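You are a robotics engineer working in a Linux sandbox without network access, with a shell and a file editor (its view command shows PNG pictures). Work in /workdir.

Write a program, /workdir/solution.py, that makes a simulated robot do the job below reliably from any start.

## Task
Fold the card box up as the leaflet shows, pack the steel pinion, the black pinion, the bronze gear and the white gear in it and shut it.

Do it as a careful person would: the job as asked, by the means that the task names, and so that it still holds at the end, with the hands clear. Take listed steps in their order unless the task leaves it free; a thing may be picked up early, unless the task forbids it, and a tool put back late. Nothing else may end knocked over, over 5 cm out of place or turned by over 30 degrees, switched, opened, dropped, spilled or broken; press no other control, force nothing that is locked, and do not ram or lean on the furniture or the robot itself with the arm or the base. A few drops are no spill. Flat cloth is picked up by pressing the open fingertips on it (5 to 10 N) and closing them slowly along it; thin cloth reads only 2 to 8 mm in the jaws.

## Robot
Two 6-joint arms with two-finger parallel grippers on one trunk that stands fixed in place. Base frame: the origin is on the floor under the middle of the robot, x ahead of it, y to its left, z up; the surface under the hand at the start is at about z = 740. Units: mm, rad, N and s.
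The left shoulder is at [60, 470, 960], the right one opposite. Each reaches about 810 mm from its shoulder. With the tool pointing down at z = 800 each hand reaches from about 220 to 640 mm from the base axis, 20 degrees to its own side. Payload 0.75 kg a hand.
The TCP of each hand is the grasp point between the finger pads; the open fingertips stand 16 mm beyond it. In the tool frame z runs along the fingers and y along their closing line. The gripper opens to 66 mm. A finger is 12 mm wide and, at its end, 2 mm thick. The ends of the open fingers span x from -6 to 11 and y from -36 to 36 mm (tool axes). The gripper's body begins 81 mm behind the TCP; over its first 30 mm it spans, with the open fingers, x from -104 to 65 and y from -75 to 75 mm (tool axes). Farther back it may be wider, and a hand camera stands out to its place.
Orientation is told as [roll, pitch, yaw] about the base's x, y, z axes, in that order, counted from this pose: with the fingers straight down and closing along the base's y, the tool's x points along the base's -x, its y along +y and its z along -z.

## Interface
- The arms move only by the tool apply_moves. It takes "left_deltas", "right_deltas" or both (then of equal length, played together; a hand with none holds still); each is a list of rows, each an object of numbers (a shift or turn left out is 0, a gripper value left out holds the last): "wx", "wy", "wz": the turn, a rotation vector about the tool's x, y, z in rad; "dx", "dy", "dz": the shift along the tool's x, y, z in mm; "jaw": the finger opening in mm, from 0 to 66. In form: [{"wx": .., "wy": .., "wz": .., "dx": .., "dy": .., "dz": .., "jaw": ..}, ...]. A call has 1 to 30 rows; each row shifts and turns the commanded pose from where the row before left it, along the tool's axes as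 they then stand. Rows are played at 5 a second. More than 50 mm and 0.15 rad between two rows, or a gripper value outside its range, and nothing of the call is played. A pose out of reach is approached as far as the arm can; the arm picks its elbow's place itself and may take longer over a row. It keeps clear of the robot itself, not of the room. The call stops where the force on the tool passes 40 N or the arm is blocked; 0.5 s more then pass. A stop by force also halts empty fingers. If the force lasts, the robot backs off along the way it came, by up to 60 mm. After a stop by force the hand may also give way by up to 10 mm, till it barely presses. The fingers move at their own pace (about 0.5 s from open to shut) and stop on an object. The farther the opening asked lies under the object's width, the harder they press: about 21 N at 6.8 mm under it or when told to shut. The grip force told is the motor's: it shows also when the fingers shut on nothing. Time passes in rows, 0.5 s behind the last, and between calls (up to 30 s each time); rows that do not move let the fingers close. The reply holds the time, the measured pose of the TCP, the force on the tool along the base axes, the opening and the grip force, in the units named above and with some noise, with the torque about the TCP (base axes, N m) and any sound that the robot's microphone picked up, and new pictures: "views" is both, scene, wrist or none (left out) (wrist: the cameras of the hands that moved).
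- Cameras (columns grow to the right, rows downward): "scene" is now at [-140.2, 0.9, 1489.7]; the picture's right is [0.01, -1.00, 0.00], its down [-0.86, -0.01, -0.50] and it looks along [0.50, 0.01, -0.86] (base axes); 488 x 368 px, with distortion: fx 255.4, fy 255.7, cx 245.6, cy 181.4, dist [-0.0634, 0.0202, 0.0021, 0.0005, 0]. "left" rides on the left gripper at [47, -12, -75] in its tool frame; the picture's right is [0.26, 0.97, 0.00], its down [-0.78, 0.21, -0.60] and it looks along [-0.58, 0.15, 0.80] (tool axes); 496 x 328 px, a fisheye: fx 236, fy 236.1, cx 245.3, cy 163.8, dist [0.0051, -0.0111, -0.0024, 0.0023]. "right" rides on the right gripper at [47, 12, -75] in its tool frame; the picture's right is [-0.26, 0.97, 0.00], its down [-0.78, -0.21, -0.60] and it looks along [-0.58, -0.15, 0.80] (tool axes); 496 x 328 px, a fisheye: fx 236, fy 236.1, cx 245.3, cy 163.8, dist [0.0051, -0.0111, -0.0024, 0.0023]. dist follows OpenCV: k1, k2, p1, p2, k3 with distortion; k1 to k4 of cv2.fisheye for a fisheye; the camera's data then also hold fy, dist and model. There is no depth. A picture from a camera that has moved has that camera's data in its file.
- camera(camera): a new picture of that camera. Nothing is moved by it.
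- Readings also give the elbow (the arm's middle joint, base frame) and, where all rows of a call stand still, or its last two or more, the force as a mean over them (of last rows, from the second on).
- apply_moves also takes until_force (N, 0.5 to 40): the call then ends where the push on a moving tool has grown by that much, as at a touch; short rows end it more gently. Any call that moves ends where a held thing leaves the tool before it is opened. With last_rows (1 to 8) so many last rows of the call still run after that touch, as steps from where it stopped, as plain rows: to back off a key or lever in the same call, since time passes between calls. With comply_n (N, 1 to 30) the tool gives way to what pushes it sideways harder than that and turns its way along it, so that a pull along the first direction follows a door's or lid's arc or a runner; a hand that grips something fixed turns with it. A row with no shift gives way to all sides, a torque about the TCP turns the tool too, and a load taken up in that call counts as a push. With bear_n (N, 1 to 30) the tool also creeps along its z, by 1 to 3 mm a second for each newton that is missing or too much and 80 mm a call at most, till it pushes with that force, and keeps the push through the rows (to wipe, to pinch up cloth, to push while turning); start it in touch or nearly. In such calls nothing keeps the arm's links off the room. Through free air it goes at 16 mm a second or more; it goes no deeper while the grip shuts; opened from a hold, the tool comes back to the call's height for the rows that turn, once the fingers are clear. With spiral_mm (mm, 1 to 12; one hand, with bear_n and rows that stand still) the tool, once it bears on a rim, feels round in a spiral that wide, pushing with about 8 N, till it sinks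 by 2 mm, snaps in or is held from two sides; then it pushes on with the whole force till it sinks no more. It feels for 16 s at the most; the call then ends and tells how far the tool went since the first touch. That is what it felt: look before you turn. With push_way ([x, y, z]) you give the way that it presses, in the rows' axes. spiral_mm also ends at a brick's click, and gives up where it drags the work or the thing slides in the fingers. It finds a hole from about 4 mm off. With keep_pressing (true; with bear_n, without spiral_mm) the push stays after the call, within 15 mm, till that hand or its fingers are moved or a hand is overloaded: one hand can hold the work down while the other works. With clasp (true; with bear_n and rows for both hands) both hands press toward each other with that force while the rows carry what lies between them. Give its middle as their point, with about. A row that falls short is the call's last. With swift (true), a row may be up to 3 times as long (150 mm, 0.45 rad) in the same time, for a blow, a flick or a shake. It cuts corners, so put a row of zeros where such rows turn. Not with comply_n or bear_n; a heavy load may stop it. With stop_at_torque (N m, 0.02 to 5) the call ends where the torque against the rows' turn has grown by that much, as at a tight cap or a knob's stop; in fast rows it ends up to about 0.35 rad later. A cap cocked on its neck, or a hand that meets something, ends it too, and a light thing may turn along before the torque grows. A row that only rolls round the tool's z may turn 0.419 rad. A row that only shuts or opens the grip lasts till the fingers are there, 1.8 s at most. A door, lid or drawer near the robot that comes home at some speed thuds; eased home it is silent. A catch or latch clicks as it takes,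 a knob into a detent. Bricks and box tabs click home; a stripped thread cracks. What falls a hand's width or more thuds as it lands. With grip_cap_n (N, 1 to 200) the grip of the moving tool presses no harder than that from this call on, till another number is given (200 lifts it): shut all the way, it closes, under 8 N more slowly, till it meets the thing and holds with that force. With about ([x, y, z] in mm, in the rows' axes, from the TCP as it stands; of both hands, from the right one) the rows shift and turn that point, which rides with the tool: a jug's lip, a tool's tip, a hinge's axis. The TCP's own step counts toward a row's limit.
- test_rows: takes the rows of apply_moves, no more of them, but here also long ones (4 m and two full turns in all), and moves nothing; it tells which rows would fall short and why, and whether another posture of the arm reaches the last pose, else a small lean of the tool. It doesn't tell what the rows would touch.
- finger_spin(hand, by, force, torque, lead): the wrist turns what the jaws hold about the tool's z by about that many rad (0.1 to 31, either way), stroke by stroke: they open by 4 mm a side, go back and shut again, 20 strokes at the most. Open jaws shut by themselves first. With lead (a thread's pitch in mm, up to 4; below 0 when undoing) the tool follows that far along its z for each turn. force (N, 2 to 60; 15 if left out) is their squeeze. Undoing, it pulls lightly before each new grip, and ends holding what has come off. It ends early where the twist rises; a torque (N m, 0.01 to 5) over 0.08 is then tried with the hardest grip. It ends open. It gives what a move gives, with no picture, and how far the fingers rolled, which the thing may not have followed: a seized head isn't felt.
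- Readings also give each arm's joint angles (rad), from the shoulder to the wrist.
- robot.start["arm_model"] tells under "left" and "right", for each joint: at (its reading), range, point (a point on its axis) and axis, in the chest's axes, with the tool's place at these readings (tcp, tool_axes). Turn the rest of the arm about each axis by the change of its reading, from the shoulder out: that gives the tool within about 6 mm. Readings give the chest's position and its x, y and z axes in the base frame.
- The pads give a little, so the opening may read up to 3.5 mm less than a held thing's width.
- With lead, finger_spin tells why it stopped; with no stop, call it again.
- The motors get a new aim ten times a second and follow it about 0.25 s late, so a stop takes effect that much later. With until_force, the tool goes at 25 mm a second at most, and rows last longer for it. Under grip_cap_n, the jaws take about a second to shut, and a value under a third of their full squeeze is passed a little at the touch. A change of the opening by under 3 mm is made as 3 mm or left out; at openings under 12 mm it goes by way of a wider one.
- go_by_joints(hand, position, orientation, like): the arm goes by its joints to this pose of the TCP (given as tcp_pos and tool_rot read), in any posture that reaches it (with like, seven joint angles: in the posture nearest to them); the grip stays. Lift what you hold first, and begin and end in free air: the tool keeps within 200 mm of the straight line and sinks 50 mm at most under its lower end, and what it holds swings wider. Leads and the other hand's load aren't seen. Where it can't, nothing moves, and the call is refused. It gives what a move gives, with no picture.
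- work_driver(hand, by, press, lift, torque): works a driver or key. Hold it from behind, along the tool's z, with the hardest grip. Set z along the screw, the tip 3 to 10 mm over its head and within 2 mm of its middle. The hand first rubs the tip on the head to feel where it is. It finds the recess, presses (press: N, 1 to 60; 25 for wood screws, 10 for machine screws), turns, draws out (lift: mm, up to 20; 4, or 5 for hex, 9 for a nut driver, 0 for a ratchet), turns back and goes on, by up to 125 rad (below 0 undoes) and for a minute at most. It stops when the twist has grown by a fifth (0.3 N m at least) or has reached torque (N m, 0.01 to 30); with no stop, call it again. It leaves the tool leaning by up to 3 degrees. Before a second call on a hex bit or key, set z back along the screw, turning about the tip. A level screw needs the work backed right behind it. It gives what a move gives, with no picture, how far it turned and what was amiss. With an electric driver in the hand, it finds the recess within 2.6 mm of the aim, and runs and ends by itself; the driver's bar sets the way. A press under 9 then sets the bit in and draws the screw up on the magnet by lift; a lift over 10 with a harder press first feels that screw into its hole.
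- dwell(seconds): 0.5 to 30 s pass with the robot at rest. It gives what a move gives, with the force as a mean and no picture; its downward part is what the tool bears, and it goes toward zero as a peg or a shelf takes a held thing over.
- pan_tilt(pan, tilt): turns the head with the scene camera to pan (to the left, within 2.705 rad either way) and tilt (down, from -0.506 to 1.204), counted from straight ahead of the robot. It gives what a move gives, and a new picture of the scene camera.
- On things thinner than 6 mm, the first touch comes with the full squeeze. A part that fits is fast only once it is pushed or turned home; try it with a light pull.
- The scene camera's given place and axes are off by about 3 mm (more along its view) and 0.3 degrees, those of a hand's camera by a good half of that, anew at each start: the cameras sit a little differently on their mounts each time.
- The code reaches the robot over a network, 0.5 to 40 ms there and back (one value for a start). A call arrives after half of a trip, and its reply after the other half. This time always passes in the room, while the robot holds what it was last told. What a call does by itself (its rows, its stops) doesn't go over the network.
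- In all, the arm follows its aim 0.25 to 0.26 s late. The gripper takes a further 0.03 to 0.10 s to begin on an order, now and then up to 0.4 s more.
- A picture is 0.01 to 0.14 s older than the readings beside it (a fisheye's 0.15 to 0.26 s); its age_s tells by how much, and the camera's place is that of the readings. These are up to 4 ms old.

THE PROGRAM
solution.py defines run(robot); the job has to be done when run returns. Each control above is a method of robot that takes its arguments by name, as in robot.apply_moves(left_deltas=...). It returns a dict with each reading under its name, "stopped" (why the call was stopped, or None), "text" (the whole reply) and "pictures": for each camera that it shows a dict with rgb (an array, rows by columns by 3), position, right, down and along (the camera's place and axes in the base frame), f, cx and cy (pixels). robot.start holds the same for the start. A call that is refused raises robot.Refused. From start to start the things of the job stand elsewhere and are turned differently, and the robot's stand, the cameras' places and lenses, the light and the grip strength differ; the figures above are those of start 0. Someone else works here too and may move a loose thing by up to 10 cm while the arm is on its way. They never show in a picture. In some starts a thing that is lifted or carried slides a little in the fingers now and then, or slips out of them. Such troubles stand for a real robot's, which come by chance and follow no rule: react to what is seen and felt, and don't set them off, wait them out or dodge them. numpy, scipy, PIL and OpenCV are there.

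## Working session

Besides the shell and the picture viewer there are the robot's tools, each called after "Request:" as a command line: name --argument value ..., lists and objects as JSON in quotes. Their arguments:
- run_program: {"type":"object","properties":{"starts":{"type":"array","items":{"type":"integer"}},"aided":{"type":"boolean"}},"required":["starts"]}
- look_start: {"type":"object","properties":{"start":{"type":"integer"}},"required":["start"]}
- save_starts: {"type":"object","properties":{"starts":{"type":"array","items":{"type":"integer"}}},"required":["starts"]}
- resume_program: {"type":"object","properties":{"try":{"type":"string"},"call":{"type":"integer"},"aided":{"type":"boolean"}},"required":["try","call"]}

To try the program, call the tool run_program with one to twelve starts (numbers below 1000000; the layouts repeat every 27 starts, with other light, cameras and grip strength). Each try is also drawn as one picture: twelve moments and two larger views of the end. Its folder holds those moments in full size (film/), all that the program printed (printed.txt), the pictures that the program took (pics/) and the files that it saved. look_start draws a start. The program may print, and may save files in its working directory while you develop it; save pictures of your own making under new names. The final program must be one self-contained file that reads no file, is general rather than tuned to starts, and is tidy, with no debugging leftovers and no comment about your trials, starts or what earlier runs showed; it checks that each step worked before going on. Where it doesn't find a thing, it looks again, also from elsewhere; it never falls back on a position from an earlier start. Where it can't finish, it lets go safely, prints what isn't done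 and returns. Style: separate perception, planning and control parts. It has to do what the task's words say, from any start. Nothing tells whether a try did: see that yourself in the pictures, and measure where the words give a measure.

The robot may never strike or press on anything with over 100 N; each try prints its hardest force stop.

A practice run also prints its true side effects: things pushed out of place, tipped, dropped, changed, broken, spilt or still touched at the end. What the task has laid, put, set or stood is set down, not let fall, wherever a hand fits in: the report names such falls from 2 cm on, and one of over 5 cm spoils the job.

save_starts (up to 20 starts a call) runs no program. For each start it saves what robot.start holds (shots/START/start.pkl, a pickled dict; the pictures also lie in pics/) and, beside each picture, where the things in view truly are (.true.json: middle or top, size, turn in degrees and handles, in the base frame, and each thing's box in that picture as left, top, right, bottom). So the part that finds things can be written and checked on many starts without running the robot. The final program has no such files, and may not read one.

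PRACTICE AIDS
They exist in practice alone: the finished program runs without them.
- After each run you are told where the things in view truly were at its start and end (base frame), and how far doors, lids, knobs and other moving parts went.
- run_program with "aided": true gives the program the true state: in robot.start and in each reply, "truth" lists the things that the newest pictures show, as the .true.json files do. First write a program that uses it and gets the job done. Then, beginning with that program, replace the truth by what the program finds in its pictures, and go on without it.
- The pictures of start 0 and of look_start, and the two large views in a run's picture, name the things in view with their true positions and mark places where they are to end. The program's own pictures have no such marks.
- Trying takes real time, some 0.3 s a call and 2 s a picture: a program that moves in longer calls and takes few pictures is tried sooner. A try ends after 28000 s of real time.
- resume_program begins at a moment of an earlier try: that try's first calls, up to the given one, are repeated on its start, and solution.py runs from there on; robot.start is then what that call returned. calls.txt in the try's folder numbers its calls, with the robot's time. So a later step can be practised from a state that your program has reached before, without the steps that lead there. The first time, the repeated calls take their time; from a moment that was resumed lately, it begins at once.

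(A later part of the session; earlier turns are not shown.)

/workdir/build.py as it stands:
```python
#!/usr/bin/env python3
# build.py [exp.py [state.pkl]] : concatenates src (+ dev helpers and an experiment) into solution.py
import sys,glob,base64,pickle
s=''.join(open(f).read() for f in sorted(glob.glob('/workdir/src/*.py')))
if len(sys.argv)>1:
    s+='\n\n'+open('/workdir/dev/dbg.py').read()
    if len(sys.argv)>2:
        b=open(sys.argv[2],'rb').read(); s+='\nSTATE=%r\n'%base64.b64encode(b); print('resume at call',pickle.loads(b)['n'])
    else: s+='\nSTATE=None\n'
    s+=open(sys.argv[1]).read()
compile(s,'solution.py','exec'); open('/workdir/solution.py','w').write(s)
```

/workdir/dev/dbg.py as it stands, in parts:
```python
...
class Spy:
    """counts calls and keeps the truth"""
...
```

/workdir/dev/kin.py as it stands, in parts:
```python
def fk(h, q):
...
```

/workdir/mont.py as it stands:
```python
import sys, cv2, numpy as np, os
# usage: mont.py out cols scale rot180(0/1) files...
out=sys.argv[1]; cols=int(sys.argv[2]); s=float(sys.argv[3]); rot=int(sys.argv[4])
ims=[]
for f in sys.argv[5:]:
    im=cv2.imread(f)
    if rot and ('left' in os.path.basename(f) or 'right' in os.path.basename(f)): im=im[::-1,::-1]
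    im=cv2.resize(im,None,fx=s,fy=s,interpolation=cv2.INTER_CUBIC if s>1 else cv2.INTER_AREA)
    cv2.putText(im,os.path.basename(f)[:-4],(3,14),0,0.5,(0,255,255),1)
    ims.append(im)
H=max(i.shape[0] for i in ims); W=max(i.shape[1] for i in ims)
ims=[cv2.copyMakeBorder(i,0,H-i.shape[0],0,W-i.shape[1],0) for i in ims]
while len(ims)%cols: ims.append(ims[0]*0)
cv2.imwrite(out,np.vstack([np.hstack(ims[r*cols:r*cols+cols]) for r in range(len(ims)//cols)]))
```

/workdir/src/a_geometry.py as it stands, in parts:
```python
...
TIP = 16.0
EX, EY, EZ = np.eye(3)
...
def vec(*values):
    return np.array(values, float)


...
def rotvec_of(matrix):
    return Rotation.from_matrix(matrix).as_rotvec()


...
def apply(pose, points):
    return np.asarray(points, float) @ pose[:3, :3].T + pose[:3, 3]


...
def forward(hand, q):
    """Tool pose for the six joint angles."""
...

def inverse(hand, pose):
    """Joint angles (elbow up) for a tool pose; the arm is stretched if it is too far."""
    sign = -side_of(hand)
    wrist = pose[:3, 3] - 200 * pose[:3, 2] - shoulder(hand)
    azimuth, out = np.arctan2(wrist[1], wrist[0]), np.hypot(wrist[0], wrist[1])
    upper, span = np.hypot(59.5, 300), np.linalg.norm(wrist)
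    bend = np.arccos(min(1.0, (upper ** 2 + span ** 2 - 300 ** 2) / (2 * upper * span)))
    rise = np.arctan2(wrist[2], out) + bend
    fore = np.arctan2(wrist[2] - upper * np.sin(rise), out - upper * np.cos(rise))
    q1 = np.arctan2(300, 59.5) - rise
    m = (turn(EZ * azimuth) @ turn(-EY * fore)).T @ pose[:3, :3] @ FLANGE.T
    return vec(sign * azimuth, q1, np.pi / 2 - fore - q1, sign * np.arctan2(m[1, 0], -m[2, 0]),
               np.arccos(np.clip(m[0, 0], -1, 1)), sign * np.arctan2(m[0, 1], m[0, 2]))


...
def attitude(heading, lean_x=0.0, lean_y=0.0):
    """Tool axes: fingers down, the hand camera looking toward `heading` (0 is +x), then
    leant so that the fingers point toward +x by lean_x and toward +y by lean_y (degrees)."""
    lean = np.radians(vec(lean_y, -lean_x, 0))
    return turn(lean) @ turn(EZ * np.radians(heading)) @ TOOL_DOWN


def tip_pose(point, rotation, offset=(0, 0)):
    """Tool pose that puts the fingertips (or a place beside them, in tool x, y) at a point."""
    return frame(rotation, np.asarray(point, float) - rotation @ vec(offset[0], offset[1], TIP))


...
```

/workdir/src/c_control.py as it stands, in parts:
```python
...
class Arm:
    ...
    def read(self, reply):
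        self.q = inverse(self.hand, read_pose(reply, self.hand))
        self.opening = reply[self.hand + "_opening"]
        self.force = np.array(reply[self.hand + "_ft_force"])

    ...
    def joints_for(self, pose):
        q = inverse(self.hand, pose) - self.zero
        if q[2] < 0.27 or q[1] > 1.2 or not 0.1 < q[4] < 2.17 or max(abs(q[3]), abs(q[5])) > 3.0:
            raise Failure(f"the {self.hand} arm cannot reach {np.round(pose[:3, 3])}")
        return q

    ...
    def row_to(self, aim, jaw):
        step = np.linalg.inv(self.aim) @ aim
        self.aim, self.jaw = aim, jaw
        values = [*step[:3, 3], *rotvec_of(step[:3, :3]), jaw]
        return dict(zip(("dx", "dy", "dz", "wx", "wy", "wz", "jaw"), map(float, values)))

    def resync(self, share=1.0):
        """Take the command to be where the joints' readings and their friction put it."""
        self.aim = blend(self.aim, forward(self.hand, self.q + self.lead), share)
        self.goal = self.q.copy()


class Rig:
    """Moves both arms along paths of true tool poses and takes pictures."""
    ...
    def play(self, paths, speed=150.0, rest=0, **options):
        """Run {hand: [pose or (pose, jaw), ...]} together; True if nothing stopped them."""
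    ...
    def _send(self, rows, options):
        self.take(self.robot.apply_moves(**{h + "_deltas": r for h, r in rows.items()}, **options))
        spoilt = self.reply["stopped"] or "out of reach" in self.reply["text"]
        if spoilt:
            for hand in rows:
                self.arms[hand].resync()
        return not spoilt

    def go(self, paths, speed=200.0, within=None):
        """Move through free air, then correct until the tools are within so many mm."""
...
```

Request:
run_program --starts '[0]' --aided true

```text
start 0: the program ran to its end; ended at 36 s after 40 calls; force stops 0; side effects: sb box is still touched; picture: runs/007_start0/film.png
truly, at the start (base frame, mm): card box middle [381.0, 28.0, 741.0], turned 0.0 degrees; steel pinion middle [606.0, 103.0, 749.0], turned -39.0 degrees; card box inside top [381.0, 29.0, 743.0], turned 0.0 degrees; black pinion middle [591.0, 231.0, 749.0], turned 88.0 degrees; bronze gear middle [583.0, 299.0, 749.0], turned -73.0 degrees; white gear middle [583.0, -101.0, 749.0], turned 9.0 degrees; card box front wall middle [380.0, -81.0, 741.0], turned to -0.0 degrees (shut 90.0, open 0.0); card box wall top middle [380.0, -110.0, 741.0], turned to -0.0 degrees (shut 90.0, open 0.0); card box inner wall middle [380.0, -140.0, 741.0], turned to -0.0 degrees (shut 90.0, open 0.0); card box left front ear middle [272.0, -79.0, 741.0], turned to -0.0 degrees (shut 90.0, open 0.0); card box left side middle [273.0, 29.0, 741.0], turned to -0.0 degrees (shut 90.0, open 0.0); card box right front ear middle [488.0, -81.0, 741.0], turned to -0.0 degrees (shut 90.0, open 0.0); card box lid middle [383.0, 239.0, 741.0], turned to 0.0 degrees (shut 90.0, open 0.0); card box back wall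 middle [382.0, 136.0, 741.0], turned to -0.0 degrees (shut 90.0, open 0.0); card box right side middle [489.0, 27.0, 741.0], turned to -0.0 degrees (shut 90.0, open 0.0); card box left lid wing middle [285.0, 243.0, 741.0], turned to 0.0 degrees (shut 90.0, open 0.0)
truly, at the end (base frame, mm): card box middle [391.0, 15.0, 741.0], turned 0.0 degrees; steel pinion middle [606.0, 103.0, 749.0], turned -39.0 degrees; card box inside top [391.0, 17.0, 743.0], turned 0.0 degrees; white gear middle [583.0, -101.0, 749.0], turned 9.0 degrees; card box back wall middle [392.0, 123.0, 742.0], turned to 0.2 degrees (shut 90.0, open 0.0); card box left side middle [283.0, 16.0, 742.0], turned to 0.1 degrees (shut 90.0, open 0.0); card box left front ear middle [283.0, -92.0, 742.0], turned to -0.0 degrees (shut 90.0, open 0.0); card box right side middle [500.0, 14.0, 741.0], turned to 0.1 degrees (shut 90.0, open 0.0); card box left back ear middle [284.0, 123.0, 742.0], turned to 0.1 degrees (shut 90.0, open 0.0); card box right back ear middle [500.0, 122.0, 742.0], turned to 0.1 degrees (shut 90.0, open 0.0); card box front wall middle [391.0, -93.0, 742.0], turned to 0.3 degrees (shut 90.0, open 0.0); card box lid middle [393.0, 226.0, 742.0], turned to -0.2 degrees (shut 90.0, open 0.0); card box wall top middle [391.0, -123.0, 742.0], turned to -0.0 degrees (shut 90.0, open 0.0); card box right front ear middle [499.0, -93.0, 742.0], turned to -0.0 degrees (shut 90.0, open 0.0); card box left lid wing middle [295.0, 230.0, 742.0], turned to 0.0 degrees (shut 90.0, open 0.0); card box right lid wing middle [490.0, 229.0, 742.0], turned to 0.0 degrees (shut 90.0, open 0.0)
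truly, parts that move: card box front wall turns from 90 (shut) to 0 (open) degrees: -0 at the start, -0 to 0.3 on the way, 0.3 at the end; card box wall top turns from 90 (shut) to 0 (open) degrees: -0 at the start, -0 to -0 on the way, -0 at the end; card box inner wall turns from 90 (shut) to 0 (open) degrees: -0 at the start, -0 to -0 on the way, -0 at the end; card box left front ear turns from 90 (shut) to 0 (open) degrees: -0 at the start, -0 to -0 on the way, -0 at the end; card box left side turns from 90 (shut) to 0 (open) degrees: -0 at the start, -0 to 0.1 on the way, 0.1 at the end; card box right front ear turns from 90 (shut) to 0 (open) degrees: -0 at the start, -0 to -0 on the way, -0 at the end; card box lid turns from 90 (shut) to 0 (open) degrees: 0 at the start, -0.2 to 0 on the way, -0.2 at the end; card box back wall turns from 90 (shut) to 0 (open) degrees: -0 at the start, -0 to 0.2 on the way, 0.2 at the end
d out of reach, approached as far as the arm can: row 1 (row 1: the arm would meet the robot's body; short by 9.0 mm and 0.0 rad)
#24 push  R tip[-143.1  -29.    21.4] err[0. 0. 0.] F[ -3. -12.  10.] j0 box(390,16,741|-0.2 t0) 
   [call 25] right hand out of reach, approached as far as the arm can: row 1 (row 1: the arm would meet the robot's body; short by 8.0 mm and 0.0 rad)
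#25 push  R tip[-143.2  -28.9   21.5] err[0. 0. 0.] F[ -3. -12.   9.] j0 box(390,16,741|-0.4 t0) 
   [call 26] right hand out of reach, approached as far as the arm can: row 1 (row 1: the arm would meet the robot's body; short by 7.0 mm and 0.0 rad)
#26 push  R tip[-143.2  -28.8   21.5] err[0. 0. 0.] F[ -3. -11.  10.] j0 box(391,16,741|-0.4 t0) 
   [call 27] right hand out of reach, approached as far as the arm can: row 1 (row 1: the arm would meet the robot's body; short by 7.0 mm and 0.0 rad)
#27 push  R tip[-143.2  -28.7   21.5] err[0. 0. 0.] F[ -2. -11.  10.] j0 box(391,16,741|-0.4 t0) 
   [call 28] right hand out of reach, approached as far as the arm can: row 1 (row 1: the arm would meet the robot's body; short by 10.0 mm and 0.017 rad)
#28 push  R tip[-143.1  -28.6   21.5] err[0. 0. 0.] F[ -2. -12.  11.] j0 box(391,16,741|-0.4 t0) 
   [call 29] right hand out of reach, approached as far as the arm can: row 1 (row 1: the arm would meet the robot's body; short by 10.0 mm and 0.017 rad)
#29 push  R tip[-143.2  -28.5   21.5] err[0. 0. 0.] F[ -1. -10.  10.] j0 box(391,16,741|-0.4 t0) 
#30 push  R tip[-129.7  -28.    19.6] err[-9.7  2.  -0.4] F[-8. -9. 10.] j0 box(391,16,741|-0.4 t0) 
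#31 push  R tip[-112.   -34.    18.8] err[-2.  -4.  -6.2] F[-2. -4.  3.] j0 box(391,15,741|-0.4 t0) 
#32 push  R tip[-102.9  -33.9   23. ] err[-2.9 -3.9 -7. ] F[ -6. -12.   2.] j0 box(391,15,741|-0.2 t0) 
#33 push  R tip[-93.4 -34.7  22.8] err[-3.4 -4.7 -7.2] F[ -7. -13.   2.] j0 box(391,15,741|-0.2 t0) 
#34 push  R tip[-83.2 -35.9  22.3] err[-3.2 -5.9 -7.7] F[ -6. -13.   2.] j0 box(391,15,741|-0.4 t0) 
#35 push  R tip[-72.9 -35.4  22. ] err[-2.9 -5.4 -8. ] F[ -6. -13.   2.] j0 box(391,15,741|-0.4 t0) 
#36 push  R tip[-62.4 -35.2  22.7] err[-2.4 -5.2 -7.3] F[ -8. -12.   3.] j0 box(391,15,741|-0.4 t0) 
#38 pic  R tip[-62.4 -35.2  22.7] err[-2.4 -5.2 -7.3] F[ -8. -12.   3.] j0 box(391,15,741|-0.4 t0) 
#39 off  R tip[-133.2  -36.4   59.8] err[ -3.2  -6.4 -10.2] F[ 3.  9. -5.] j0 box(391,15,741|-0.2 t0) 
#40 pic  R tip[-133.2  -36.4   59.8] err[ -3.2  -6.4 -10.2] F[ 3.  9. -5.] j0 box(391,15,741|-0.2 t0)
```

```bash
cd /workdir; head -32 runs/007_start0/printed.txt | cut -c1-220; P=runs/007_start0; python3 mont.py tmp/a.png 3 1.0 1 $(ls $P/pics/*.png | tail -6 | head -5) $P/film/08*
```

```text
True /workdir/runs/007_start0
#2 open loop  L tip[ 0.7 41.4 62.3] err[0.7 1.4 2.3] F[-9.  7.  4.] j0 R tip[-100.6  -99.5   99.8] err[-0.6  0.5 -0.2] F[-1. -1.  2.] j0 box(381,28,741|-0.4 t0) 
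#6 above  L tip[-0.5 40.5 30.6] err[-0.5  0.5  0.6] F[-1.  0. -6.] j0 R tip[-101.1  -99.9   98.5] err[-1.1  0.1 -1.5] F[-0.  1.  3.] j0 box(381,28,741|-0.4 t0) 
== state above at call 6
#7 z10  L tip[ 0.7 38.3 11.8] err[ 0.7 -1.7  1.8] F[-7.  7.  5.] j0 box(381,28,741|-0.4 t0) 
#8 z5  L tip[ 0.7 38.3  6.8] err[ 0.7 -1.7  1.8] F[-6.  6.  5.] j0 box(381,28,741|-0.4 t0) 
#9 z0  L tip[ 2.3 35.7  6.9] err[ 2.3 -4.3  6.9] F[-8.  8. 10.] j0 box(383,26,741|-0.4 t0) 
#10 z-5  L tip[ 4.3 33.4  6.7] err[ 4.3 -6.6 11.7] F[-7. 10. 15.] j0 box(384,23,741|-0.4 t0) 
#11 z-10  L tip[ 5.8 31.5  6.6] err[ 5.8 -8.5 16.6] F[-9. 10. 19.] j0 box(386,21,741|-0.4 t0) 
#12 z-15  L tip[ 8.  29.2  6.5] err[  8.  -10.8  21.5] F[-11.  12.  24.] j0 box(388,19,741|-0.2 t0) 
#13 z-20  L tip[ 9.4 27.2  6.7] err[  9.4 -12.8  26.7] F[-11.  12.  26.] j0 box(389,17,741|-0.2 t0) 
   [call 14] right hand out of reach, approached as far as the arm can: row 5 (row 5: the arm would meet the robot's body; short by 4.0 mm and 0.0 rad)
#14 above  R tip[-143.9  -31.2   21.3] err[0. 0. 0.] F[ 0. -3.  8.] j0 box(390,17,741|-0.4 t0) 
   [call 15] right hand out of reach, approached as far as the arm can: row 1 (row 1: the arm would meet the robot's body; short by 5.0 mm and 0.017 rad)
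#15 z5  R tip[-143.3  -30.1   21. ] err[0. 0. 0.] F[ -3. -16.  11.] j0 box(390,17,741|-0.4 t0) 
   [call 16] right hand out of reach, approached as far as the arm can: row 1 (row 1: the arm would meet the robot's body; short by 7.0 mm and 0.0 rad)
#16 z0  R tip[-143.2  -29.8   21. ] err[0. 0. 0.] F[ -4. -15.  10.] j0 box(390,16,741|-0.2 t0) 
   [call 17] right hand out of reach, approached as far as the arm can: row 1 (row 1: the arm would meet the robot's body; short by 10.0 mm and 0.0 rad)
#17 z-5  R tip[-143.1  -29.7   21. ] err[0. 0. 0.] F[ -3. -14.  10.] j0 box(390,16,741|-0.2 t0) 
   [call 18] right hand out of reach, approached as far as the arm can: row 1 (row 1: the arm would meet the robot's body; short by 9.0 mm and 0.0 rad)
#18 z-10  R tip[-143.3  -29.6   21.3] err[0. 0. 0.] F[ -4. -14.  11.] j0 box(390,16,741|-0.4 t0) 
== state down at call 21
   [call 22] right hand out of reach, approached as far as the arm can: row 1 (row 1: the arm would meet the robot's body; short by 9.0 mm and 0.017 rad)
#22 push  R tip[-143.2  -29.3   21.4] err[0. 0. 0.] F[ -2. -13.  11.] j0 box(390,16,741|-0.4 t0) 
   [call 23] right hand out of reach, approached as far as the arm can: row 1 (row 1: the arm would meet the robot's body; short by 9.0 mm and 0.0 rad)
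#23 push  R tip[-143.1  -29.2   21.4] err[0. 0. 0.] F[ -2. -13.  10.] j0 box(390,16,741|-0.2 t0) 
   [call 24] right hand out of reach, approached as far as the arm can: row 1 (row 1: the arm would meet the robot's body; short by 9.0 mm and 0.0 rad)
#24 push  R tip[-143.1  -29.    21.4] err[0. 0. 0.] F[ -3. -12.  10.] j0 box(390,16,741|-0.2 t0) 
   [call 25] right hand out of reach, approached as far as the arm can: row 1 (row 1: the arm would meet the robot's body; short by 8.0 mm and 0.0 rad)
#25 push  R tip[-143.2  -28.9   21.5] err[0. 0. 0.] F[ -3. -12.   9.] j0 box(390,16,741|-0.4 t0) 
   [call 26] right hand out of reach, approached as far as the arm can: row 1 (row 1: the arm would meet the robot's body; short by 7.0 mm and 0.0 rad)
#26 push  R tip[-143.2  -28.8   21.5] err[0. 0. 0.] F[ -3. -11.  10.] j0 box(391,16,741|-0.4 t0) 
```

View /workdir/tmp/a.png

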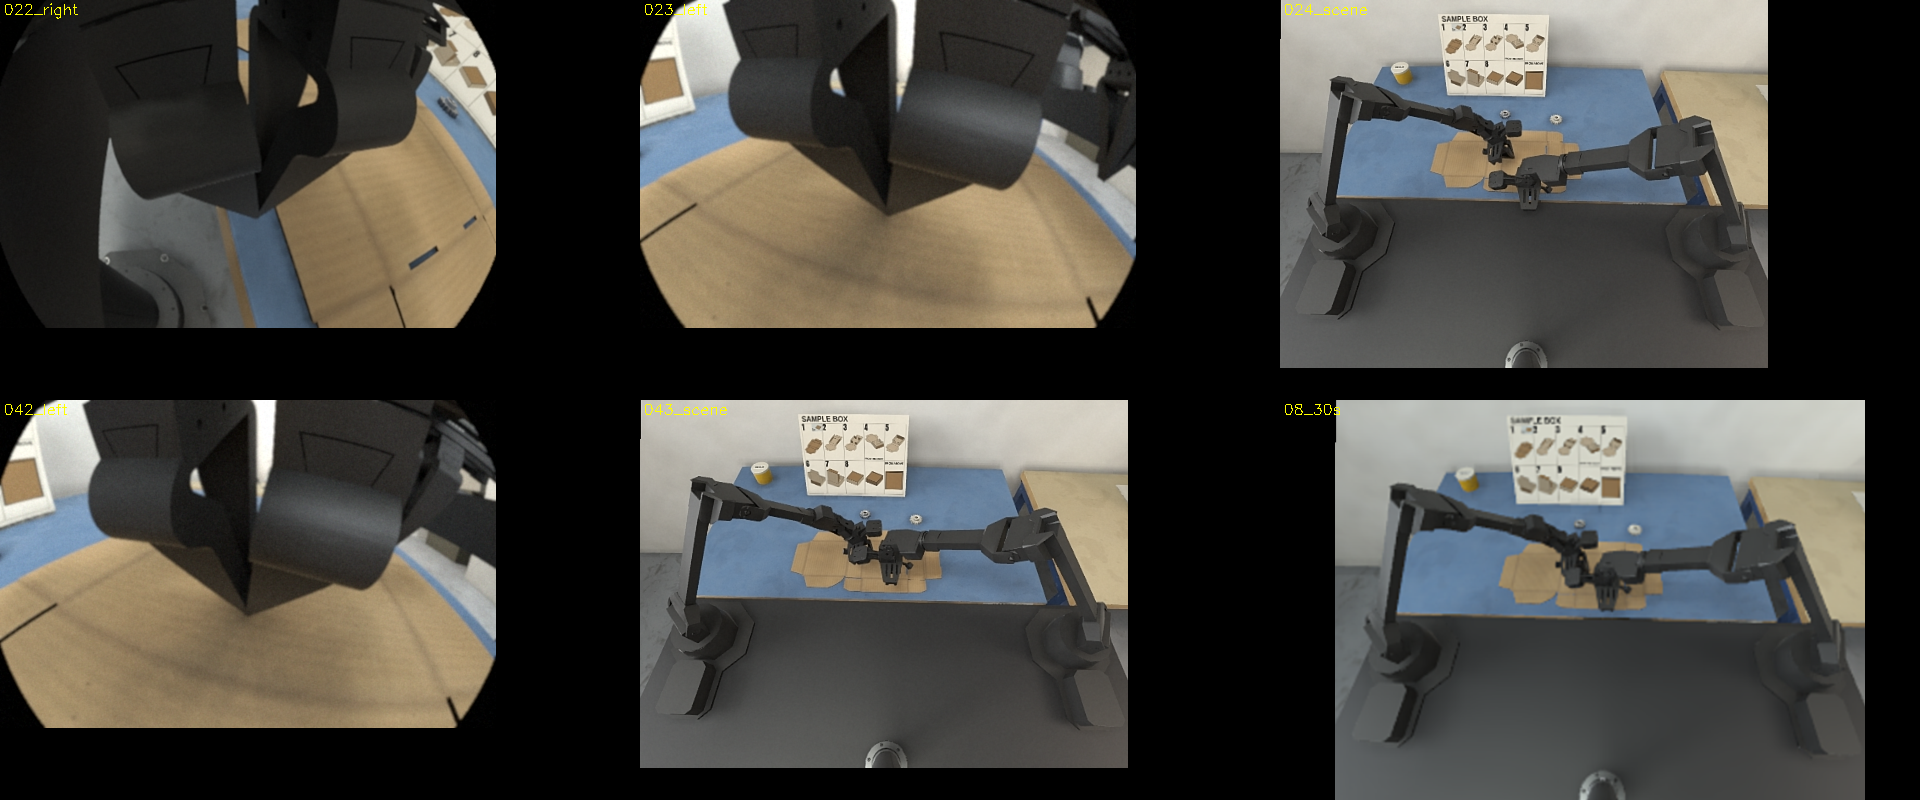

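```bash
cd /workdir; cat > tmp/fr3.py <<'E'
exec(open('/workdir/dev/base0.py').read()); exec(open('/workdir/dev/kin.py').read())
from scipy.optimize import least_squares
D=[]
for run in (0,1):
  D+=pickle.load(open(f'/workdir/runs/006_start{run}/log.pkl','rb'))
X=[]
for l in D:
    h=l[0]; q=l[2]; p,R,F=fk(h,q)
    J=np.array([np.r_[np.cross(b,p-a)/1000,b] for a,b in F])
    X.append((J,q-l[1],np.r_[l[5],l[6]]))
for mode in (0,1):
  def res(x):
    o=[]
    for J,e,w in X:
        tau=x[:6]*100*(e-x[6:12]/100)
        if mode==0: f=np.linalg.lstsq(J[:,:3],tau,rcond=None)[0]
        else: f=np.linalg.solve(J,tau)[:3]
        o+=list(f-w[:3])
    return np.r_[o,x*0.01]
  r=least_squares(res,np.r_[1,2,2,.2,.3,.1,np.zeros(6)],loss='soft_l1'); print(mode,r.x,np.sqrt((r.fun[:-12].reshape(-1,3)**2).mean(0)),np.std([x[2] for x in X],0))
E
python3 tmp/fr3.py
cat > dev/e1.py <<'E'
def run(robot):
    rig=Rig(Spy(robot))
    rig.play({'left':[tip_pose((330,400,950),attitude(0))]},200)
    R=rig.arms['right']
    for head in (0,90,-90,45):
      for lx,ly in ((0,0),(20,0),(40,0),(-20,0),(0,30),(0,55)):
        try: rig.play({'right':[tip_pose((420,-100,850),attitude(head,lx,ly))]},250)
        except Failure as e: print(e); continue
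        out=[]
        for y in (-100,):
          for z in (742,800):
            rows=[]; a=R.aim
            for x in [420]+list(range(400,150,-10)):
                b=tip_pose((x,y,z),attitude(head,lx,ly)); s=np.linalg.inv(a)@b; a=b
                rows.append(dict(zip(("dx", "dy", "dz", "wx", "wy", "wz"), map(float, [*s[:3,3],*rotvec_of(s[:3,:3])]))))
            t=robot.test_rows(right_deltas=rows)['text']
            import re
            m=re.search(r'row (\d+): ([^;]*); short by ([\d.]+)',t)
            out.append((z,(420-10*int(m[1]))+float(m[3]),m[2][-12:]) if m else t[:200])
        print(head,lx,ly,out)
    print(t)
E
./build.py dev/e1.py
```

```text
0 [ 0.22  0.67  3.56  1.63  1.26  0.    0.8   0.06 -0.03 -0.29  0.06  0.  ] [5.16 5.61 1.9 ] [8.26 8.81 2.97 0.17 0.17 0.11]
1 [  0.15   0.96   0.7    0.05   0.21  -0.01  -0.35   0.6    0.04   4.02   2.51 -19.99] [4.44 5.24 1.23] [8.26 8.81 2.97 0.17 0.17 0.11]
```

Request:
run_program --starts '[0]' --aided true

```text
start 0: the program ran to its end; ended at 40 s after 55 calls; force stops 0; side effects: none; picture: runs/008_start0/film.png
truly, at the start (base frame, mm): card box middle [381.0, 28.0, 741.0], turned 0.0 degrees; steel pinion middle [606.0, 103.0, 749.0], turned -39.0 degrees; card box inside top [381.0, 29.0, 743.0], turned 0.0 degrees; black pinion middle [591.0, 231.0, 749.0], turned 88.0 degrees; bronze gear middle [583.0, 299.0, 749.0], turned -73.0 degrees; white gear middle [583.0, -101.0, 749.0], turned 9.0 degrees; card box front wall middle [380.0, -81.0, 741.0], turned to -0.0 degrees (shut 90.0, open 0.0); card box wall top middle [380.0, -110.0, 741.0], turned to -0.0 degrees (shut 90.0, open 0.0); card box inner wall middle [380.0, -140.0, 741.0], turned to -0.0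 degrees (shut 90.0, open 0.0); card box left front ear middle [272.0, -79.0, 741.0], turned to -0.0 degrees (shut 90.0, open 0.0); card box left side middle [273.0, 29.0, 741.0], turned to -0.0 degrees (shut 90.0, open 0.0); card box right front ear middle [488.0, -81.0, 741.0], turned to -0.0 degrees (shut 90.0, open 0.0); card box lid middle [383.0, 239.0, 741.0], turned to 0.0 degrees (shut 90.0, open 0.0); card box back wall middle [382.0, 136.0, 741.0], turned to -0.0 degrees (shut 90.0, open 0.0); card box right side middle [489.0, 27.0, 741.0], turned to -0.0 degrees (shut 90.0, open 0.0); card box left lid wing middle [285.0, 243.0, 741.0], turned to 0.0 degrees (shut 90.0, open 0.0)
truly, at the end (base frame, mm): card box middle [381.0, 28.0, 741.0], turned 0.0 degrees; steel pinion middle [606.0, 103.0, 749.0], turned -39.0 degrees; card box inside top [381.0, 29.0, 743.0], turned 0.0 degrees; black pinion middle [591.0, 231.0, 749.0], turned 88.0 degrees; bronze gear middle [583.0, 299.0, 749.0], turned -73.0 degrees; white gear middle [583.0, -101.0, 749.0], turned 9.0 degrees; card box wall top middle [380.0, -110.0, 741.0], turned to -0.0 degrees (shut 90.0, open 0.0); card box front wall middle [380.0, -81.0, 741.0], turned to -0.0 degrees (shut 90.0, open 0.0); card box inner wall middle [380.0, -140.0, 741.0], turned to -0.0 degrees (shut 90.0, open 0.0); card box right front ear middle [488.0, -81.0, 741.0], turned to -0.0 degrees (shut 90.0, open 0.0); card box left front ear middle [272.0, -79.0, 741.0], turned to -0.0 degrees (shut 90.0, open 0.0); card box right side middle [489.0, 27.0, 741.0], turned to -0.0 degrees (shut 90.0, open 0.0); card box left side middle [273.0, 29.0, 741.0], turned to -0.0 degrees (shut 90.0, open 0.0); card box lid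 flap middle [383.0, 337.0, 741.0], turned to 0.0 degrees (shut 90.0, open 0.0); card box back wall middle [382.0, 136.0, 741.0], turned to -0.0 degrees (shut 90.0, open 0.0); card box right back ear middle [490.0, 134.0, 741.0], turned to 0.0 degrees (shut 90.0, open 0.0)
truly, parts that move: card box front wall turns from 90 (shut) to 0 (open) degrees: -0 at the start, -0 to -0 on the way, -0 at the end; card box wall top turns from 90 (shut) to 0 (open) degrees: -0 at the start, -0 to -0 on the way, -0 at the end; card box inner wall turns from 90 (shut) to 0 (open) degrees: -0 at the start, -0 to -0 on the way, -0 at the end; card box left front ear turns from 90 (shut) to 0 (open) degrees: -0 at the start, -0 to -0 on the way, -0 at the end; card box left side turns from 90 (shut) to 0 (open) degrees: -0 at the start, -0 to -0 on the way, -0 at the end; card box right front ear turns from 90 (shut) to 0 (open) degrees: -0 at the start, -0 to -0 on the way, -0 at the end; card box lid turns from 90 (shut) to 0 (open) degrees: 0 at the start, 0 to 0 on the way, 0 at the end; card box back wall turns from 90 (shut) to 0 (open) degrees: -0 at the start, -0 to -0 on the way, -0 at the end
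0 0 0 [(742, 219.0, "robot's body"), (800, 189.0, "robot's body")]
0 20 0 [(742, 269.0, "robot's body"), (800, 201.0, "robot's body")]
0 40 0 [(742, 287.0, "robot's body"), (800, 234.0, "robot's body")]
0 -20 0 [(742, 179.0, "robot's body"), (800, 184.0, "robot's body")]
0 0 30 [(742, 237.0, "robot's body"), (800, 203.0, "robot's body")]
0 0 55 [(742, 241.0, "robot's body"), (800, 204.0, "robot's body")]
90 0 0 [(742, 237.0, "robot's body"), (800, 220.0, "robot's body")]
90 20 0 [(742, 285.0, "robot's body"), (800, 245.0, "robot's body")]
90 40 0 [(742, 307.0, "robot's body"), (800, 297.0, "robot's body")]
90 -20 0 [(742, 211.0, "robot's body"), (800, 209.0, "robot's body")]
90 0 30 [(742, 251.0, "robot's body"), (800, 229.0, "robot's body")]
90 0 55 [(742, 251.0, "robot's body"), (800, 235.0, "robot's body")]
the right arm cannot reach [ 420. -105.  863.]
the right arm cannot reach [ 417. -107.  862.]
the right arm cannot reach [ 415. -107.  861.]
the right arm cannot reach [ 423. -105.  863.]
the right arm cannot reach [ 420. -111.  861.]
the right arm cannot reach [ 420. -113.  859.]
45 0 0 [(742, 238.0, "robot's body"), (800, 219.0, "robot's body")]
45 20 0 [(742, 271.0, "robot's body"), (800, 239.0, "robot's body")]
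45 40 0 [(742, 297.0, "robot's body"), (800, 267.0, "robot's body")]
45 -20 0 [(742, 210.0, "robot's body"), (800, 204.0, "robot's body")]
45 0 30 [(742, 238.0, "robot's body"), (800, 215.0, "robot's body")]
45 0 55 [(742, 241.0, "robot's body"), (800, 231.0, "robot's body")]
right hand would fall short: row 20, 21, 22, 23, 24, 25, 26 (row 20: the arm would meet the robot's body; short by 11.0 mm and 0.0 rad; no clear posture reaches the last pose from here)
```

```bash
cd /workdir; python3 - <<'E'
s=open('src/a_geometry.py').read()
s=s.replace('''def inverse(hand, pose):''','''def jacobian(hand, q, point):
    """How a point of the tool (tool axes) moves with each joint, in mm per rad."""
    here = apply(forward(hand, q), point)
    return np.array([apply(forward(hand, q + 1e-4 * e), point) - here for e in np.eye(6)]) / 1e-4


def inverse(hand, pose):''')
open('src/a_geometry.py','w').write(s)
E
cat > dev/e1.py <<'E'
def run(robot):
    rig=Rig(Spy(robot))
    L,R=rig.arms['left'],rig.arms['right']
    R.zero=vec(2.76,-0.28,0.45,-7.08,-2.3,-8.82)/100; L.zero=vec(-0.03,1.44,-2.6,-3.41,4.43,2.43)/100
    log=[]
    for p,a in (((380,-230),attitude(45)),((450,-200),attitude(45,0,35)),((330,-260),attitude(45,30,0))):
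        rig.go({'right':[(tip_pose((*p,800),a),0),tip_pose((*p,755),a)]})
        for d in ((0,0,0),(0,0,-6),(0,0,-12),(0,0,-18),(4,0,-18),(8,0,-18),(0,0,-18),(-8,0,-18),(-14,0,-18),(-6,-8,-18),(-6,-14,-18),(-6,-6,-18),(-6,4,-18),(-6,-6,-18),(-6,-6,-24),(-6,-6,-12),(-6,-6,-6)):
            b=tip_pose(vec(*p,740)+d,a); rig._send({'right':[R.row_to(forward('right',R.joints_for(b)),0)]+[R.row_to(R.aim,0)]*3},{})
            tip=apply(R.pose,EZ*TIP); e=inverse('right',R.aim)-R.q; F=np.array(rig.reply['right_mean force']); J=jacobian('right',R.q,EZ*TIP)/1000
            print(d,tip-vec(*p,740),'e',(e*1000).round(),'F',F,'T',rig.reply['right_torque'],'tau',J@-F)
            log.append((e,F,J,R.q))
        R.resync(); rig.go({'right':[tip_pose((*p,800),a)]})
    pickle.dump(log,open('log.pkl','wb'))
E
./build.py dev/e1.py
```

```text
(no output)
```

Request:
run_program --starts '[0]' --aided true

```text
start 0: the program crashed; ended at 9 s after 6 calls; force stops 1, the hardest at 40 N; side effects: none; picture: runs/009_start0/film.png
truly, at the start (base frame, mm): card box middle [381.0, 28.0, 741.0], turned 0.0 degrees; steel pinion middle [606.0, 103.0, 749.0], turned -39.0 degrees; card box inside top [381.0, 29.0, 743.0], turned 0.0 degrees; black pinion middle [591.0, 231.0, 749.0], turned 88.0 degrees; bronze gear middle [583.0, 299.0, 749.0], turned -73.0 degrees; white gear middle [583.0, -101.0, 749.0], turned 9.0 degrees; card box front wall middle [380.0, -81.0, 741.0], turned to -0.0 degrees (shut 90.0, open 0.0); card box wall top middle [380.0, -110.0, 741.0], turned to -0.0 degrees (shut 90.0, open 0.0); card box inner wall middle [380.0, -140.0, 741.0], turned to -0.0 degrees (shut 90.0, open 0.0); card box left front ear middle [272.0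, -79.0, 741.0], turned to -0.0 degrees (shut 90.0, open 0.0); card box left side middle [273.0, 29.0, 741.0], turned to -0.0 degrees (shut 90.0, open 0.0); card box right front ear middle [488.0, -81.0, 741.0], turned to -0.0 degrees (shut 90.0, open 0.0); card box lid middle [383.0, 239.0, 741.0], turned to 0.0 degrees (shut 90.0, open 0.0); card box back wall middle [382.0, 136.0, 741.0], turned to -0.0 degrees (shut 90.0, open 0.0); card box right side middle [489.0, 27.0, 741.0], turned to -0.0 degrees (shut 90.0, open 0.0); card box left lid wing middle [285.0, 243.0, 741.0], turned to 0.0 degrees (shut 90.0, open 0.0)
truly, at the end (base frame, mm): card box middle [381.0, 28.0, 741.0], turned 0.0 degrees; steel pinion middle [606.0, 103.0, 749.0], turned -39.0 degrees; card box inside top [381.0, 29.0, 743.0], turned 0.0 degrees; black pinion middle [591.0, 231.0, 749.0], turned 88.0 degrees; bronze gear middle [583.0, 299.0, 749.0], turned -73.0 degrees; white gear middle [583.0, -101.0, 749.0], turned 9.0 degrees; card box inner wall middle [380.0, -140.0, 741.0], turned to -0.0 degrees (shut 90.0, open 0.0); card box wall top middle [380.0, -110.0, 741.0], turned to -0.0 degrees (shut 90.0, open 0.0); card box front wall middle [380.0, -81.0, 741.0], turned to -0.0 degrees (shut 90.0, open 0.0); card box left front ear middle [272.0, -79.0, 741.0], turned to -0.0 degrees (shut 90.0, open 0.0); card box right front ear middle [488.0, -81.0, 741.0], turned to -0.0 degrees (shut 90.0, open 0.0); card box left side middle [273.0, 29.0, 741.0], turned to -0.0 degrees (shut 90.0, open 0.0); card box right side middle [489.0, 27.0, 741.0], turned to -0.0 degrees (shut 90.0, open 0.0); card box lid middle [383.0, 239.0, 741.0], turned to 0.0 degrees (shut 90.0, open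 0.0); card box back wall middle [382.0, 136.0, 741.0], turned to -0.0 degrees (shut 90.0, open 0.0); card box left lid wing middle [285.0, 243.0, 741.0], turned to 0.0 degrees (shut 90.0, open 0.0)
truly, parts that move: card box front wall turns from 90 (shut) to 0 (open) degrees: -0 at the start, -0 to -0 on the way, -0 at the end; card box wall top turns from 90 (shut) to 0 (open) degrees: -0 at the start, -0 to -0 on the way, -0 at the end; card box inner wall turns from 90 (shut) to 0 (open) degrees: -0 at the start, -0 to -0 on the way, -0 at the end; card box left front ear turns from 90 (shut) to 0 (open) degrees: -0 at the start, -0 to -0 on the way, -0 at the end; card box left side turns from 90 (shut) to 0 (open) degrees: -0 at the start, -0 to -0 on the way, -0 at the end; card box right front ear turns from 90 (shut) to 0 (open) degrees: -0 at the start, -0 to -0 on the way, -0 at the end; card box lid turns from 90 (shut) to 0 (open) degrees: 0 at the start, 0 to 0 on the way, 0 at the end; card box back wall turns from 90 (shut) to 0 (open) degrees: -0 at the start, -0 to -0 on the way, -0 at the end
(0, 0, 0) [0.8 2.7 5.5] e [  2.  12.   3. -18.  -8.  14.] F [-4.2 -3.1  3.9] T [-0.12, 0.24, -0.03] tau [-0.   0.4 -1.6  0.  -1.1  0. ]
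(0, 0, -6) [1.1 2.6 0.8] e [  2.  15.   3. -16. -11.  13.] F [-6.1 -5.4  7.8] T [0.0, 0.05, -0.1] tau [ 0.2  1.4 -2.1  0.1 -1.8  0. ]
(0, 0, -12) [1.3 2.7 0.7] e [  2.  30.   3. -16. -26.  14.] F [-7.2 -7.2 22.7] T [-0.42, 0.55, -0.02] tau [ 0.6  6.9 -0.1  0.2 -2.2  0. ]
(0, 0, -18) [1.4 2.7 0.6] e [  2.  46.   1. -16. -39.  14.] F [-11.6 -10.5  34.1] T [-0.57, 0.75, -0.01] tau [ 0.6 10.2 -0.4  0.1 -3.4  0. ]
   [call 6] stops so far: 1, the hardest at 40 N | stopped in row 2 (right hand): the force on the tool passed its limit at 40 N (the readings are from after the stop); the commanded pose is now the measured one
Traceback (most recent call last):
  File "solution.py", line 453, in run
    tip=apply(R.pose,EZ*TIP); e=inverse('right',R.aim)-R.q; F=np.array(rig.reply['right_mean force']); J=jacobian('right',R.q,EZ*TIP)/1000
                                                                       ~~~~~~~~~^^^^^^^^^^^^^^^^^^^^
KeyError: 'right_mean force'
```

```bash
cd /workdir; head -36 runs/009_start0/printed.txt | cut -c1-200
```

```text
(0, 0, 0) [0.8 2.7 5.5] e [  2.  12.   3. -18.  -8.  14.] F [-4.2 -3.1  3.9] T [-0.12, 0.24, -0.03] tau [-0.   0.4 -1.6  0.  -1.1  0. ]
(0, 0, -6) [1.1 2.6 0.8] e [  2.  15.   3. -16. -11.  13.] F [-6.1 -5.4  7.8] T [0.0, 0.05, -0.1] tau [ 0.2  1.4 -2.1  0.1 -1.8  0. ]
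(0, 0, -12) [1.3 2.7 0.7] e [  2.  30.   3. -16. -26.  14.] F [-7.2 -7.2 22.7] T [-0.42, 0.55, -0.02] tau [ 0.6  6.9 -0.1  0.2 -2.2  0. ]
(0, 0, -18) [1.4 2.7 0.6] e [  2.  46.   1. -16. -39.  14.] F [-11.6 -10.5  34.1] T [-0.57, 0.75, -0.01] tau [ 0.6 10.2 -0.4  0.1 -3.4  0. ]
   [call 6] stops so far: 1, the hardest at 40 N | stopped in row 2 (right hand): the force on the tool passed its limit at 40 N (the readings are from after the stop); the commanded pose is now the m
Traceback (most recent call last):
  File "solution.py", line 453, in run
    tip=apply(R.pose,EZ*TIP); e=inverse('right',R.aim)-R.q; F=np.array(rig.reply['right_mean force']); J=jacobian('right',R.q,EZ*TIP)/1000
                                                                       ~~~~~~~~~^^^^^^^^^^^^^^^^^^^^
KeyError: 'right_mean force'
```

```bash
cd /workdir; python3 - <<'E'
s=open('dev/e1.py').read()
a=s.index('for d in ('); b=s.index(':\n',a)
s=s[:a]+'for d in ((0,0,0),(0,0,-6),(0,0,-10),(-3,-3,-10),(-6,-6,-10),(0,0,-10),(3,-3,-10),(6,-6,-10),(12,-12,-10),(0,0,-10),(-6,6,-10),(-12,12,-10),(0,0,-10),(0,0,-5))'+s[b:]
s=s.replace("rig.reply['right_mean force']","rig.reply.get('right_mean force',R.force)").replace(",((330,-260)",",((330,-260)")
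open('dev/e1.py','w').write(s)
E
./build.py dev/e1.py
```

```text
(no output)
```

Request:
run_program --starts '[0]' --aided true

```text
start 0: the program ran to its end; ended at 64 s after 48 calls; force stops 10, the hardest at 57 N; side effects: none; picture: runs/010_start0/film.png
truly, at the start (base frame, mm): card box middle [381.0, 28.0, 741.0], turned 0.0 degrees; steel pinion middle [606.0, 103.0, 749.0], turned -39.0 degrees; card box inside top [381.0, 29.0, 743.0], turned 0.0 degrees; black pinion middle [591.0, 231.0, 749.0], turned 88.0 degrees; bronze gear middle [583.0, 299.0, 749.0], turned -73.0 degrees; white gear middle [583.0, -101.0, 749.0], turned 9.0 degrees; card box front wall middle [380.0, -81.0, 741.0], turned to -0.0 degrees (shut 90.0, open 0.0); card box wall top middle [380.0, -110.0, 741.0], turned to -0.0 degrees (shut 90.0, open 0.0); card box inner wall middle [380.0, -140.0, 741.0], turned to -0.0 degrees (shut 90.0, open 0.0); card box left front ear middle [272.0, -79.0, 741.0], turned to -0.0 degrees (shut 90.0, open 0.0); card box left side middle [273.0, 29.0, 741.0], turned to -0.0 degrees (shut 90.0, open 0.0); card box right front ear middle [488.0, -81.0, 741.0], turned to -0.0 degrees (shut 90.0, open 0.0); card box lid middle [383.0, 239.0, 741.0], turned to 0.0 degrees (shut 90.0, open 0.0); card box back wall middle [382.0, 136.0, 741.0], turned to -0.0 degrees (shut 90.0, open 0.0); card box right side middle [489.0, 27.0, 741.0], turned to -0.0 degrees (shut 90.0, open 0.0); card box left lid wing middle [285.0, 243.0, 741.0], turned to 0.0 degrees (shut 90.0, open 0.0)
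truly, at the end (base frame, mm): card box middle [381.0, 28.0, 741.0], turned 0.0 degrees; steel pinion middle [606.0, 103.0, 749.0], turned -39.0 degrees; card box inside top [381.0, 29.0, 743.0], turned 0.0 degrees; black pinion middle [591.0, 231.0, 749.0], turned 88.0 degrees; bronze gear middle [583.0, 299.0, 749.0], turned -73.0 degrees; white gear middle [583.0, -101.0, 749.0], turned 9.0 degrees; card box inner wall middle [380.0, -140.0, 741.0], turned to -0.0 degrees (shut 90.0, open 0.0); card box wall top middle [380.0, -110.0, 741.0], turned to -0.0 degrees (shut 90.0, open 0.0); card box front wall middle [380.0, -81.0, 741.0], turned to -0.0 degrees (shut 90.0, open 0.0); card box left front ear middle [272.0, -79.0, 741.0], turned to -0.0 degrees (shut 90.0, open 0.0); card box right front ear middle [488.0, -81.0, 741.0], turned to -0.0 degrees (shut 90.0, open 0.0); card box left side middle [273.0, 29.0, 741.0], turned to -0.0 degrees (shut 90.0, open 0.0); card box lid middle [383.0, 239.0, 741.0], turned to 0.0 degrees (shut 90.0, open 0.0); card box back wall middle [382.0, 136.0, 741.0], turned to -0.0 degrees (shut 90.0, open 0.0); card box left lid wing middle [285.0, 243.0, 741.0], turned to 0.0 degrees (shut 90.0, open 0.0); card box right lid wing middle [480.0, 242.0, 741.0], turned to 0.0 degrees (shut 90.0, open 0.0)
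truly, parts that move: card box front wall turns from 90 (shut) to 0 (open) degrees: -0 at the start, -0 to -0 on the way, -0 at the end; card box wall top turns from 90 (shut) to 0 (open) degrees: -0 at the start, -0 to -0 on the way, -0 at the end; card box inner wall turns from 90 (shut) to 0 (open) degrees: -0 at the start, -0 to -0 on the way, -0 at the end; card box left front ear turns from 90 (shut) to 0 (open) degrees: -0 at the start, -0 to -0 on the way, -0 at the end; card box left side turns from 90 (shut) to 0 (open) degrees: -0 at the start, -0 to -0 on the way, -0 at the end; card box right front ear turns from 90 (shut) to 0 (open) degrees: -0 at the start, -0 to -0 on the way, -0 at the end; card box lid turns from 90 (shut) to 0 (open) degrees: 0 at the start, 0 to 0 on the way, 0 at the end; card box back wall turns from 90 (shut) to 0 (open) degrees: -0 at the start, -0 to -0 on the way, -0 at the end
d pose is now the measured one
(3, -3, -10) [-1.  -0.4  4.9] e [ 3. 12. -2. -4. -7.  4.] F [-26.8 -11.7  30.8] T [0.09, 0.19, 0.22] tau [-2.   4.4 -7.4 -1.3 -0.6 -0. ]
   [call 41] stops so far: 5, the hardest at 57 N | stopped in row 3 (right hand): the force on the tool passed its limit at 56 N (the readings are from after the stop); the commanded pose is now the measured one
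(6, -6, -10) [-0.6 -0.4  4.8] e [ 3. 12. -2. -4. -7.  4.] F [-26.9  -8.5  31.7] T [0.03, 0.3, 0.11] tau [-2.9  5.2 -6.1 -1.1 -0.2 -0. ]
   [call 42] stops so far: 6, the hardest at 57 N | stopped in row 3 (right hand): the force on the tool passed its limit at 57 N (the readings are from after the stop); the commanded pose is now the measured one
(12, -12, -10) [0.1 0.1 4.9] e [ 3. 11. -2. -4. -7.  4.] F [-31.4  -4.6  32.8] T [0.05, 0.2, 0.19] tau [-4.9  5.7 -5.8 -0.9  1.   0. ]
   [call 43] stops so far: 7, the hardest at 57 N | stopped in row 3 (right hand): the force on the tool passed its limit at 44 N (the readings are from after the stop); the commanded pose is now the measured one
(0, 0, -10) [0.3 0.1 4.8] e [ 3. 12. -2. -4. -7.  4.] F [-20.9 -11.6  28.8] T [0.01, 0.32, 0.06] tau [-0.9  4.6 -5.9 -1.1 -1.3  0. ]
   [call 44] stops so far: 8, the hardest at 57 N | stopped in row 4 (right hand): the force on the tool passed its limit at 40 N (the readings are from after the stop); the commanded pose is now the measured one
(-6, 6, -10) [-0.   0.2  4.7] e [ 3. 12. -2. -4. -7.  4.] F [-13.  -17.5  28.1] T [-0.01, 0.27, 0.13] tau [ 2.3  4.4 -5.9 -1.2 -3.3  0. ]
   [call 45] stops so far: 9, the hardest at 57 N | stopped in row 4 (right hand): the force on the tool passed its limit at 40 N (the readings are from after the stop); the commanded pose is now the measured one
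(-12, 12, -10) [0.1 0.2 4.8] e [ 3. 12. -2. -4. -7.  4.] F [ -6.1 -22.4  28.8] T [0.04, 0.27, 0.15] tau [ 5.   4.7 -5.7 -1.2 -5.1  0. ]
   [call 46] stops so far: 10, the hardest at 57 N | stopped in row 3 (right hand): the force on the tool passed its limit at 47 N (the readings are from after the stop); the commanded pose is now the measured one
(0, 0, -10) [0.2 0.1 4.8] e [ 3. 11. -2. -4. -7.  4.] F [-20.5  -8.   31.2] T [0.06, 0.21, 0.15] tau [-1.8  6.  -4.1 -0.8 -1.3  0. ]
   [call 47] stops so far: 10, the hardest at 57 N
(0, 0, -5) [0.4 1.  4.2] e [-11.  30. -15.   7. -16. -29.] F [-21.1  -6.1  29.4] T [-0.44, 0.33, -0.32] tau [-2.5  5.7 -3.9 -0.7 -0.6  0. ]
   [call 48] stops so far: 10, the hardest at 57 N
```

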